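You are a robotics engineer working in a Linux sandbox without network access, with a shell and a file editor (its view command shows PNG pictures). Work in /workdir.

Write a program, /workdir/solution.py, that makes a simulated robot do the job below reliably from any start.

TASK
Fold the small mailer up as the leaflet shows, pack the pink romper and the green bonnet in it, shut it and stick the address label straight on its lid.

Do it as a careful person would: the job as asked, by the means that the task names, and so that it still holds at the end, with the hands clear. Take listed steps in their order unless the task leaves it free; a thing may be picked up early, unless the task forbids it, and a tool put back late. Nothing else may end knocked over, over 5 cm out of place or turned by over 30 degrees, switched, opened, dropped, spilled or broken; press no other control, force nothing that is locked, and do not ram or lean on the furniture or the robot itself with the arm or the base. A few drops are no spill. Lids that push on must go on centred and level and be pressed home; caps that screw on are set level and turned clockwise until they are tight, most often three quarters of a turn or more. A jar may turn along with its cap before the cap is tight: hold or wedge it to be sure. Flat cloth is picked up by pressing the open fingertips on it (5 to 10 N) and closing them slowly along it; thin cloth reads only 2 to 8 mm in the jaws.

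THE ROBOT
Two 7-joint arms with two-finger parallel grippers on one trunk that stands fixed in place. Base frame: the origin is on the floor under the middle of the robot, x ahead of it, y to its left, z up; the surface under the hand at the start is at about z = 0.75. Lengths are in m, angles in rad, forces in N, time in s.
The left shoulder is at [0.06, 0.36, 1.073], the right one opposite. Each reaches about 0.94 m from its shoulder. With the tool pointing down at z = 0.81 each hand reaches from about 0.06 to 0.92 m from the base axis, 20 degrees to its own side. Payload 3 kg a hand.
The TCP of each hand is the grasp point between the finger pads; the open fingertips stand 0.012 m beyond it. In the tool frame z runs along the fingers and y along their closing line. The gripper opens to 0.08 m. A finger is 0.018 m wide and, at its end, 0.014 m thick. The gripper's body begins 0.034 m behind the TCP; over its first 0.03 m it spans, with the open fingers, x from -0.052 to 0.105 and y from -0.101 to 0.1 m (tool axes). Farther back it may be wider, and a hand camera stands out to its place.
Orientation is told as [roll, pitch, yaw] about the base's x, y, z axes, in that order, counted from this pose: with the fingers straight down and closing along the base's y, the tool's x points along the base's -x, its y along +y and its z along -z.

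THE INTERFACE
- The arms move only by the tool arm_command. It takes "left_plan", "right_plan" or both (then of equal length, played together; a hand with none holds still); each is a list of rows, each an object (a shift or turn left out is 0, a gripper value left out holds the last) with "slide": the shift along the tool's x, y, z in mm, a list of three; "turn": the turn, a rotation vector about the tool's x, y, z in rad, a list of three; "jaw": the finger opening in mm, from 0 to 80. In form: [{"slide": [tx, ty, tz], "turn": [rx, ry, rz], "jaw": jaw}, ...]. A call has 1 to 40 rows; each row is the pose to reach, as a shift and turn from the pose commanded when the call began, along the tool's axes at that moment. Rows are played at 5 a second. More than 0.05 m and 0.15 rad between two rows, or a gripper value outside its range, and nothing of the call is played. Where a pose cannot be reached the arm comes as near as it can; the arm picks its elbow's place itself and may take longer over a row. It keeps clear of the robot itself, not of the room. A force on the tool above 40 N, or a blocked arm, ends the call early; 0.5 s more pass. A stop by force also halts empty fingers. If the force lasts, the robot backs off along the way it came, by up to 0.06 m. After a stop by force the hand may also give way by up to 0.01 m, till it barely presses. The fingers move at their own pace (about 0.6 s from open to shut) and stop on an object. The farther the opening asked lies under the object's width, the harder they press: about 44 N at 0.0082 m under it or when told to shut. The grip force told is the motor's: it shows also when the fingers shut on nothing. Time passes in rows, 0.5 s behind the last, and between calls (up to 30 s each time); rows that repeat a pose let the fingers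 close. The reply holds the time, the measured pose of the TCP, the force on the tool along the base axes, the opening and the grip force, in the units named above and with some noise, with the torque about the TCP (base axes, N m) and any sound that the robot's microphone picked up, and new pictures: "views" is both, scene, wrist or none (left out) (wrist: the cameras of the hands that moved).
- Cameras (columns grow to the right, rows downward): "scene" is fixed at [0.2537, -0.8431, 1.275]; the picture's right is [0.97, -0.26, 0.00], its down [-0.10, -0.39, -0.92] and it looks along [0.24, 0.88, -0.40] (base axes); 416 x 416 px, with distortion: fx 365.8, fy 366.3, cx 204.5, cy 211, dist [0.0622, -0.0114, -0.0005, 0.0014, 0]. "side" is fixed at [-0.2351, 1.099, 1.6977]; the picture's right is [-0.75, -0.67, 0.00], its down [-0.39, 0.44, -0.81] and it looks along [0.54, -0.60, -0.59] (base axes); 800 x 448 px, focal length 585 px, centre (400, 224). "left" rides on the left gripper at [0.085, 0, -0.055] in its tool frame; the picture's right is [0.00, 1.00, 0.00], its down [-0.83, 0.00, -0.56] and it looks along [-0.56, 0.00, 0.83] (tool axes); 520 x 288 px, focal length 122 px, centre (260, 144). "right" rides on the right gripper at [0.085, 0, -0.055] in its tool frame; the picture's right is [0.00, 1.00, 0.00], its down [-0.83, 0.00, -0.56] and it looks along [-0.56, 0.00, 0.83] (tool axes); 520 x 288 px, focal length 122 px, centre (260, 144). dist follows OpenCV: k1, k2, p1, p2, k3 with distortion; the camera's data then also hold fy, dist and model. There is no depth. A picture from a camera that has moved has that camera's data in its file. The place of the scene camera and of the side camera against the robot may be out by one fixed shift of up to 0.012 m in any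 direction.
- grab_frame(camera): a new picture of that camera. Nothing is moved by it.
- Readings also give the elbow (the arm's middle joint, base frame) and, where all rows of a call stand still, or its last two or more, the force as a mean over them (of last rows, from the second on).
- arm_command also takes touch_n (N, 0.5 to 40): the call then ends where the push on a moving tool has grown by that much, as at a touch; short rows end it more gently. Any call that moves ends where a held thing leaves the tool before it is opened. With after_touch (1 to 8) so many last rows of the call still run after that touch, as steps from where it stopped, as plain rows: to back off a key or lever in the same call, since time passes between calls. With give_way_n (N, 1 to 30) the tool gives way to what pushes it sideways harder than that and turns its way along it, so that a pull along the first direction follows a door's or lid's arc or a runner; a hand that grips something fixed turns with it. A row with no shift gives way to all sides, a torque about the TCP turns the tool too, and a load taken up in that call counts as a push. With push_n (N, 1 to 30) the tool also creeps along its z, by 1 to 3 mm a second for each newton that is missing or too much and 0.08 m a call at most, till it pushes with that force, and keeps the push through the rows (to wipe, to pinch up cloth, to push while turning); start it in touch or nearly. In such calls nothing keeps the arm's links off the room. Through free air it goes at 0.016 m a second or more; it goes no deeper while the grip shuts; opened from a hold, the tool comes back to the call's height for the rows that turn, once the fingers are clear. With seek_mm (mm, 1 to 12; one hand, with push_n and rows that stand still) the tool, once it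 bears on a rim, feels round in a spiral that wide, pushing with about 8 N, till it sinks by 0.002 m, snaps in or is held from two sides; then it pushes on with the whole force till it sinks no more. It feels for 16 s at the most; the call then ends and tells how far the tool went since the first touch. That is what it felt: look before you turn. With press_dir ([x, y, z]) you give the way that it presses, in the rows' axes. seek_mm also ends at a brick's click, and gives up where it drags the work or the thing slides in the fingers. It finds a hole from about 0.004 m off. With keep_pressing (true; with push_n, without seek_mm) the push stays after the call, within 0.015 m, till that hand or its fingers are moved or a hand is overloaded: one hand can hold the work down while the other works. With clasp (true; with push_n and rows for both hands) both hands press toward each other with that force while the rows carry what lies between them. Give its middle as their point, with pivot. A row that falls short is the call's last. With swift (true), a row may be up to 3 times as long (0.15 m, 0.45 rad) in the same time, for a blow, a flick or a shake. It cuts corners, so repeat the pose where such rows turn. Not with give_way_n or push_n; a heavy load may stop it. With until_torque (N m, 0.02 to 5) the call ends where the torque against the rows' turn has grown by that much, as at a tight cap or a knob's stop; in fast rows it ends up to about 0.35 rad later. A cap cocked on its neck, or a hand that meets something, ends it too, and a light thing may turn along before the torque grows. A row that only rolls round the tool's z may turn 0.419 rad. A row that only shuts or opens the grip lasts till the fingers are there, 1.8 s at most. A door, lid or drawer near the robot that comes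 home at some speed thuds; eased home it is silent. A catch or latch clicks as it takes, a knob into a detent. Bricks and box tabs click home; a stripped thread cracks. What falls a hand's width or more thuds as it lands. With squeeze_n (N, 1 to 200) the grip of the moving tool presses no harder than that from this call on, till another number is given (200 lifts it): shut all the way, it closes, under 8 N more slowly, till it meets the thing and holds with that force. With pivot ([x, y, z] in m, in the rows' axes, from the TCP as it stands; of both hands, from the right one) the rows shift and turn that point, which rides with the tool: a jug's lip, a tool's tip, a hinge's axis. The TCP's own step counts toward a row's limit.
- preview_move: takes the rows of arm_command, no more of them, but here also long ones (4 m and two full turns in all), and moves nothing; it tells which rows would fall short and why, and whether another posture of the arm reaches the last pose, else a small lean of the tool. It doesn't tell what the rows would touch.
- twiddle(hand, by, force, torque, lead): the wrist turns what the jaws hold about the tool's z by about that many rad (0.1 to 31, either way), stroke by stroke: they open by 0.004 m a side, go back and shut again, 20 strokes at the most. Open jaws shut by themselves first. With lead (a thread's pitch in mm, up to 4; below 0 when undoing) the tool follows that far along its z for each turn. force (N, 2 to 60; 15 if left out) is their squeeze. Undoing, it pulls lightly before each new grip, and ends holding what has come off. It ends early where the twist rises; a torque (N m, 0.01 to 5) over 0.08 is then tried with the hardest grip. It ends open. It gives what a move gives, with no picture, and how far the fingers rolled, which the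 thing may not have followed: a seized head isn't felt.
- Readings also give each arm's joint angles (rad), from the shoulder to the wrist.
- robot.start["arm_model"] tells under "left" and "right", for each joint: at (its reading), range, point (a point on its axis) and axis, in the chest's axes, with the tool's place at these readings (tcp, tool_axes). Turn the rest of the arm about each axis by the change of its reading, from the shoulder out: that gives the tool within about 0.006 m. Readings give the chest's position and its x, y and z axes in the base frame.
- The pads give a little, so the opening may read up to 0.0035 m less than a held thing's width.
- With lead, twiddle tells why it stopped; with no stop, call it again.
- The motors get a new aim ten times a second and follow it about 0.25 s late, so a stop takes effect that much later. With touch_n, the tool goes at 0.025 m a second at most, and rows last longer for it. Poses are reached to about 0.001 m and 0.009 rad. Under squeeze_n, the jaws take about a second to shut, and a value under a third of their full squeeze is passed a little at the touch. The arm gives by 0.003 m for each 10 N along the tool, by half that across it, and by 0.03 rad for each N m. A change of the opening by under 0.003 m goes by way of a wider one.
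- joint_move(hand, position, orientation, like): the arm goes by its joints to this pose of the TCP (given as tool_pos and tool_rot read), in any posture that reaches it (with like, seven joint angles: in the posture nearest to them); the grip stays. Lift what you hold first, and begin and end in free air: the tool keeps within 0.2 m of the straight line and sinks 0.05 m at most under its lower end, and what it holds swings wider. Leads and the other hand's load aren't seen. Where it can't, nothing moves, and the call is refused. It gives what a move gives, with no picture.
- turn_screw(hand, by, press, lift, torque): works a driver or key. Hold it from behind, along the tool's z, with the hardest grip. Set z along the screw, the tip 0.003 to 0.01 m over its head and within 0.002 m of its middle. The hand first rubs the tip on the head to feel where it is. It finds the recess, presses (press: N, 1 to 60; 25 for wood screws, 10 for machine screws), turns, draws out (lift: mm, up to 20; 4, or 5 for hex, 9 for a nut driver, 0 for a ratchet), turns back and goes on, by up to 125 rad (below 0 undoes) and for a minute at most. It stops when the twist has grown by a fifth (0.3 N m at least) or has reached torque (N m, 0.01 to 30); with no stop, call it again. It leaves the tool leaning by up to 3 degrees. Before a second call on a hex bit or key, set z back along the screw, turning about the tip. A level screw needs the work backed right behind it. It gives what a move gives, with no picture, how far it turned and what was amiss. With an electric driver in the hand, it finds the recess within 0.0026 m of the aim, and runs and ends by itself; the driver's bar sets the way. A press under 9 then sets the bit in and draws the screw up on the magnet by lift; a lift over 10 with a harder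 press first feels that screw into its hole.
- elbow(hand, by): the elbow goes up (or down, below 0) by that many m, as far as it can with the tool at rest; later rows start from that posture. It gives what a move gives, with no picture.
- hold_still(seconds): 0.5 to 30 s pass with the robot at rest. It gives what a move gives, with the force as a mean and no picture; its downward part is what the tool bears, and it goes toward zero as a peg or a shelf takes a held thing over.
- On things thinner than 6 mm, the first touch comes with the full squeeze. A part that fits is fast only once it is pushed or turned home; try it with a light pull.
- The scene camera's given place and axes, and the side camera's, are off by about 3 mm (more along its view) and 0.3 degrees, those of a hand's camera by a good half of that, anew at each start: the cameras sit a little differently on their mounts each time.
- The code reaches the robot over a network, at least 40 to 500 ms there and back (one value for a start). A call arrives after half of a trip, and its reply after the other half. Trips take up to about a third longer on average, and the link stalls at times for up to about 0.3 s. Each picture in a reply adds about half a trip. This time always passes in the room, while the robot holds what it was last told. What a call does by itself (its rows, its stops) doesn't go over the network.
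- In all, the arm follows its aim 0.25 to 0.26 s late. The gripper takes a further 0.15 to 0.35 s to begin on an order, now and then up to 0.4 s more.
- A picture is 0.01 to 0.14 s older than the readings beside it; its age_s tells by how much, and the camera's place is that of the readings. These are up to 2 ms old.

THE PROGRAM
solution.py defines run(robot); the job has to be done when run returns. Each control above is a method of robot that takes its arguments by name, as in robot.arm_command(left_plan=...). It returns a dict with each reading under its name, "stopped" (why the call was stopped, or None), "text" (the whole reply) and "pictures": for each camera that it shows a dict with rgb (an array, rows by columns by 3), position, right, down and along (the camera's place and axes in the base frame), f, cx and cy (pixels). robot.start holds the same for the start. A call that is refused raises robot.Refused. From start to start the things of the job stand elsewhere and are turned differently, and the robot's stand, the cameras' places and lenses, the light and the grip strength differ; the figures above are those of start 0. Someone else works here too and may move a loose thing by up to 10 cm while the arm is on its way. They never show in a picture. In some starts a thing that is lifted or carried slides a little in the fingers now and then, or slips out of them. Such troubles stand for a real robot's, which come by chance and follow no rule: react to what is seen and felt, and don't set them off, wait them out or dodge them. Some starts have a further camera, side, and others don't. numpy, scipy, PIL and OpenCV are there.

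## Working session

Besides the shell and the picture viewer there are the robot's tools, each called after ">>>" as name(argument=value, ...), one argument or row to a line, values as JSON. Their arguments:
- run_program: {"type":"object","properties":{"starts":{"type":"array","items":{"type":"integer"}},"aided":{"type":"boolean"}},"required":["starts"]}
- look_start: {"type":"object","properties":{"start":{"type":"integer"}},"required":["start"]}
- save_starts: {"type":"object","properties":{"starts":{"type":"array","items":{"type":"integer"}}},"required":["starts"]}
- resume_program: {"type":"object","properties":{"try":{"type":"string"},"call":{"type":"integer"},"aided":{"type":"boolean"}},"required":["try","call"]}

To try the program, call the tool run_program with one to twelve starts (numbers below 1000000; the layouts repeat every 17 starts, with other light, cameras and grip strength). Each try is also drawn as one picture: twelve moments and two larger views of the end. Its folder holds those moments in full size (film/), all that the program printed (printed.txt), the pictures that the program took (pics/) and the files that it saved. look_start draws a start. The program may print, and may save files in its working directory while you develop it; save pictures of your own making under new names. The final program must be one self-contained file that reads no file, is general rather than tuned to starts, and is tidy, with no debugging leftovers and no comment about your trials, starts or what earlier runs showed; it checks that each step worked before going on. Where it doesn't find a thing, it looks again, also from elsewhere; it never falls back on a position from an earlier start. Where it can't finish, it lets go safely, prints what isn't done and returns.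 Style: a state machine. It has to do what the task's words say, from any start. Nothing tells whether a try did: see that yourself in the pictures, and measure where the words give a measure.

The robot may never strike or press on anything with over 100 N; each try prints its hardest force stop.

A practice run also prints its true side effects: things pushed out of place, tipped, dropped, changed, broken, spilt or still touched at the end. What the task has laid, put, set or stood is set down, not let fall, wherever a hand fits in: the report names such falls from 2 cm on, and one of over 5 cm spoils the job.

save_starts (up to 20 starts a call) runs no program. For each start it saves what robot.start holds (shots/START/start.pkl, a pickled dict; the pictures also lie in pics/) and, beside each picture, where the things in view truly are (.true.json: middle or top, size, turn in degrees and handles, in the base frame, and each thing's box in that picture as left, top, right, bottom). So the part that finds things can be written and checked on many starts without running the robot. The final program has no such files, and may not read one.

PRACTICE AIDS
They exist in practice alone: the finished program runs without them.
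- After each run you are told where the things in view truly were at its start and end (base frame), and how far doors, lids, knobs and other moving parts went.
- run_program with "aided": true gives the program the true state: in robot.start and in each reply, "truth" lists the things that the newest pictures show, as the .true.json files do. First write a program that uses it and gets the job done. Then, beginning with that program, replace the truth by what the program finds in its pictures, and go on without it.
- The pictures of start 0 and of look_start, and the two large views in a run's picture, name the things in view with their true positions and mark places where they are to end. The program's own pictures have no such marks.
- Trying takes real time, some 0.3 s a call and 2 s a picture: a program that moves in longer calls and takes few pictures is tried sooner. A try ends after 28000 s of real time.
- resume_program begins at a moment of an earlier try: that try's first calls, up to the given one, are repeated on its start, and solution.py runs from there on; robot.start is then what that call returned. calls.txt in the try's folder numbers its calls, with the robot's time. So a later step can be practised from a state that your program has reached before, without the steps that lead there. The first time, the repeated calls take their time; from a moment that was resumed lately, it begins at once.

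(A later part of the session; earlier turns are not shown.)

View /workdir/v/end087.png

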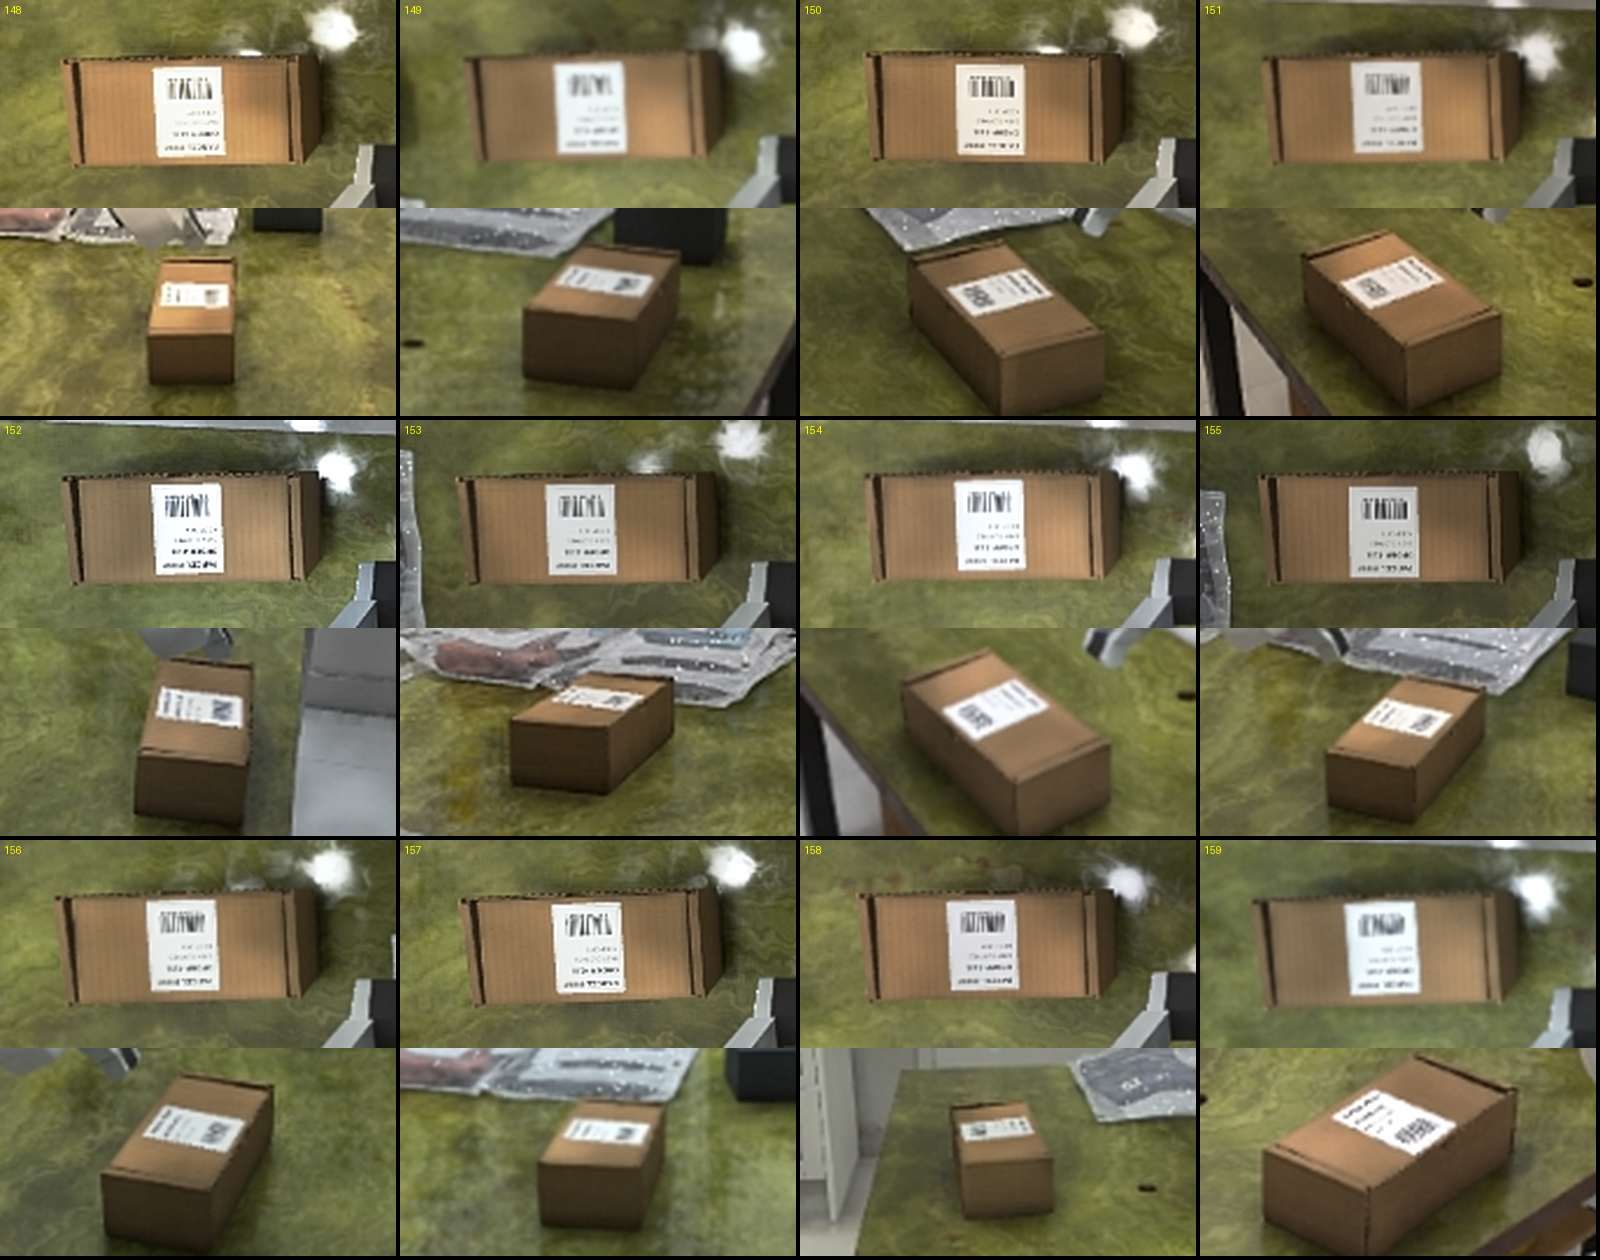

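```bash
cd /workdir && cmp solution.py runs/087_start148/solution.py && echo "tested file == solution.py"; grep -n "#" solution.py | grep -v "# ----" | cut -c1-150; grep -c "left the tool" runs/087_start1*/calls.txt; head -3 runs/087_start150/calls.txt | cut -c1-200; python3 - <<'E'
import ast,re
src=open('/workdir/solution.py').read(); t=ast.parse(src)
names=[n.name for n in ast.walk(t) if isinstance(n,(ast.FunctionDef,ast.ClassDef))]+[x.id for n in t.body if isinstance(n,ast.Assign) for y in n.targets for x in ast.walk(y) if isinstance(x,ast.Name)]
print('unused:',[n for n in set(names) if len(re.findall(r'\b%s\b'%n,src))<2])
E
```

```text
tested file == solution.py
114:# Its frame lies under the middle of its floor, with x toward the lid.
357:TABLE_TINT = (0.0, -0.55)   # log(R/G) and log(B/G); all other colours are told against the table's, as it is seen
358:TABLE_DEPTH = 560.0         # from the table's front edge to the stacked cartons, which are brown like the mailer
642:BAG_CONTRAST, LEAST_GARMENT = 0.35, 1000.0   # against the table; square mm of its colour
1003:FINGER_ROOM = 189.0     # nearer than this, a finger below the table top meets the robot
1004:WORK_X = 555.0          # where both arms have room to fold the sides
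1005:FRONT_REST = 82.0       # the angle to which the creased front wall springs back
1010:LABEL_BEND = 10.0       # so far from its middle the label bends, when it is rolled onto the lid
1011:CURLED = {'outer': 50, 'top': 57, 'inner': 57}    # how a rolled flap springs back if its tab is not home
1014:# state: (what it does, the creases that are in doubt when it has failed and by how many degrees)
1058:        self.middle = self.left_end = 0.0       # the y of the blank as found, and of the free table's left end
1059:        self.put_down = {}                      # hand: how it sets down what it holds
1060:        self.pinched = set()                    # the sides whose wall has been pinched flat
1061:        self.clicked = set()                    # the sides whose tab has clicked home
1062:        self.label_grip = (*LABEL_GRIP, 0.0)    # the jaws' x and y on the label, and their skew
1409:            self.box.y += 5     # once it is free, the mailer gives way to the hand on its flap
runs/087_start148/calls.txt:0
runs/087_start149/calls.txt:0
runs/087_start150/calls.txt:0
runs/087_start151/calls.txt:0
runs/087_start152/calls.txt:0
runs/087_start153/calls.txt:0
runs/087_start154/calls.txt:0
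runs/087_start155/calls.txt:0
runs/087_start156/calls.txt:0
runs/087_start157/calls.txt:0
runs/087_start158/calls.txt:0
runs/087_start159/calls.txt:0
1 1.0 s joint_move
2 2.4 s joint_move
3 4.3 s arm_command
unused: []
```

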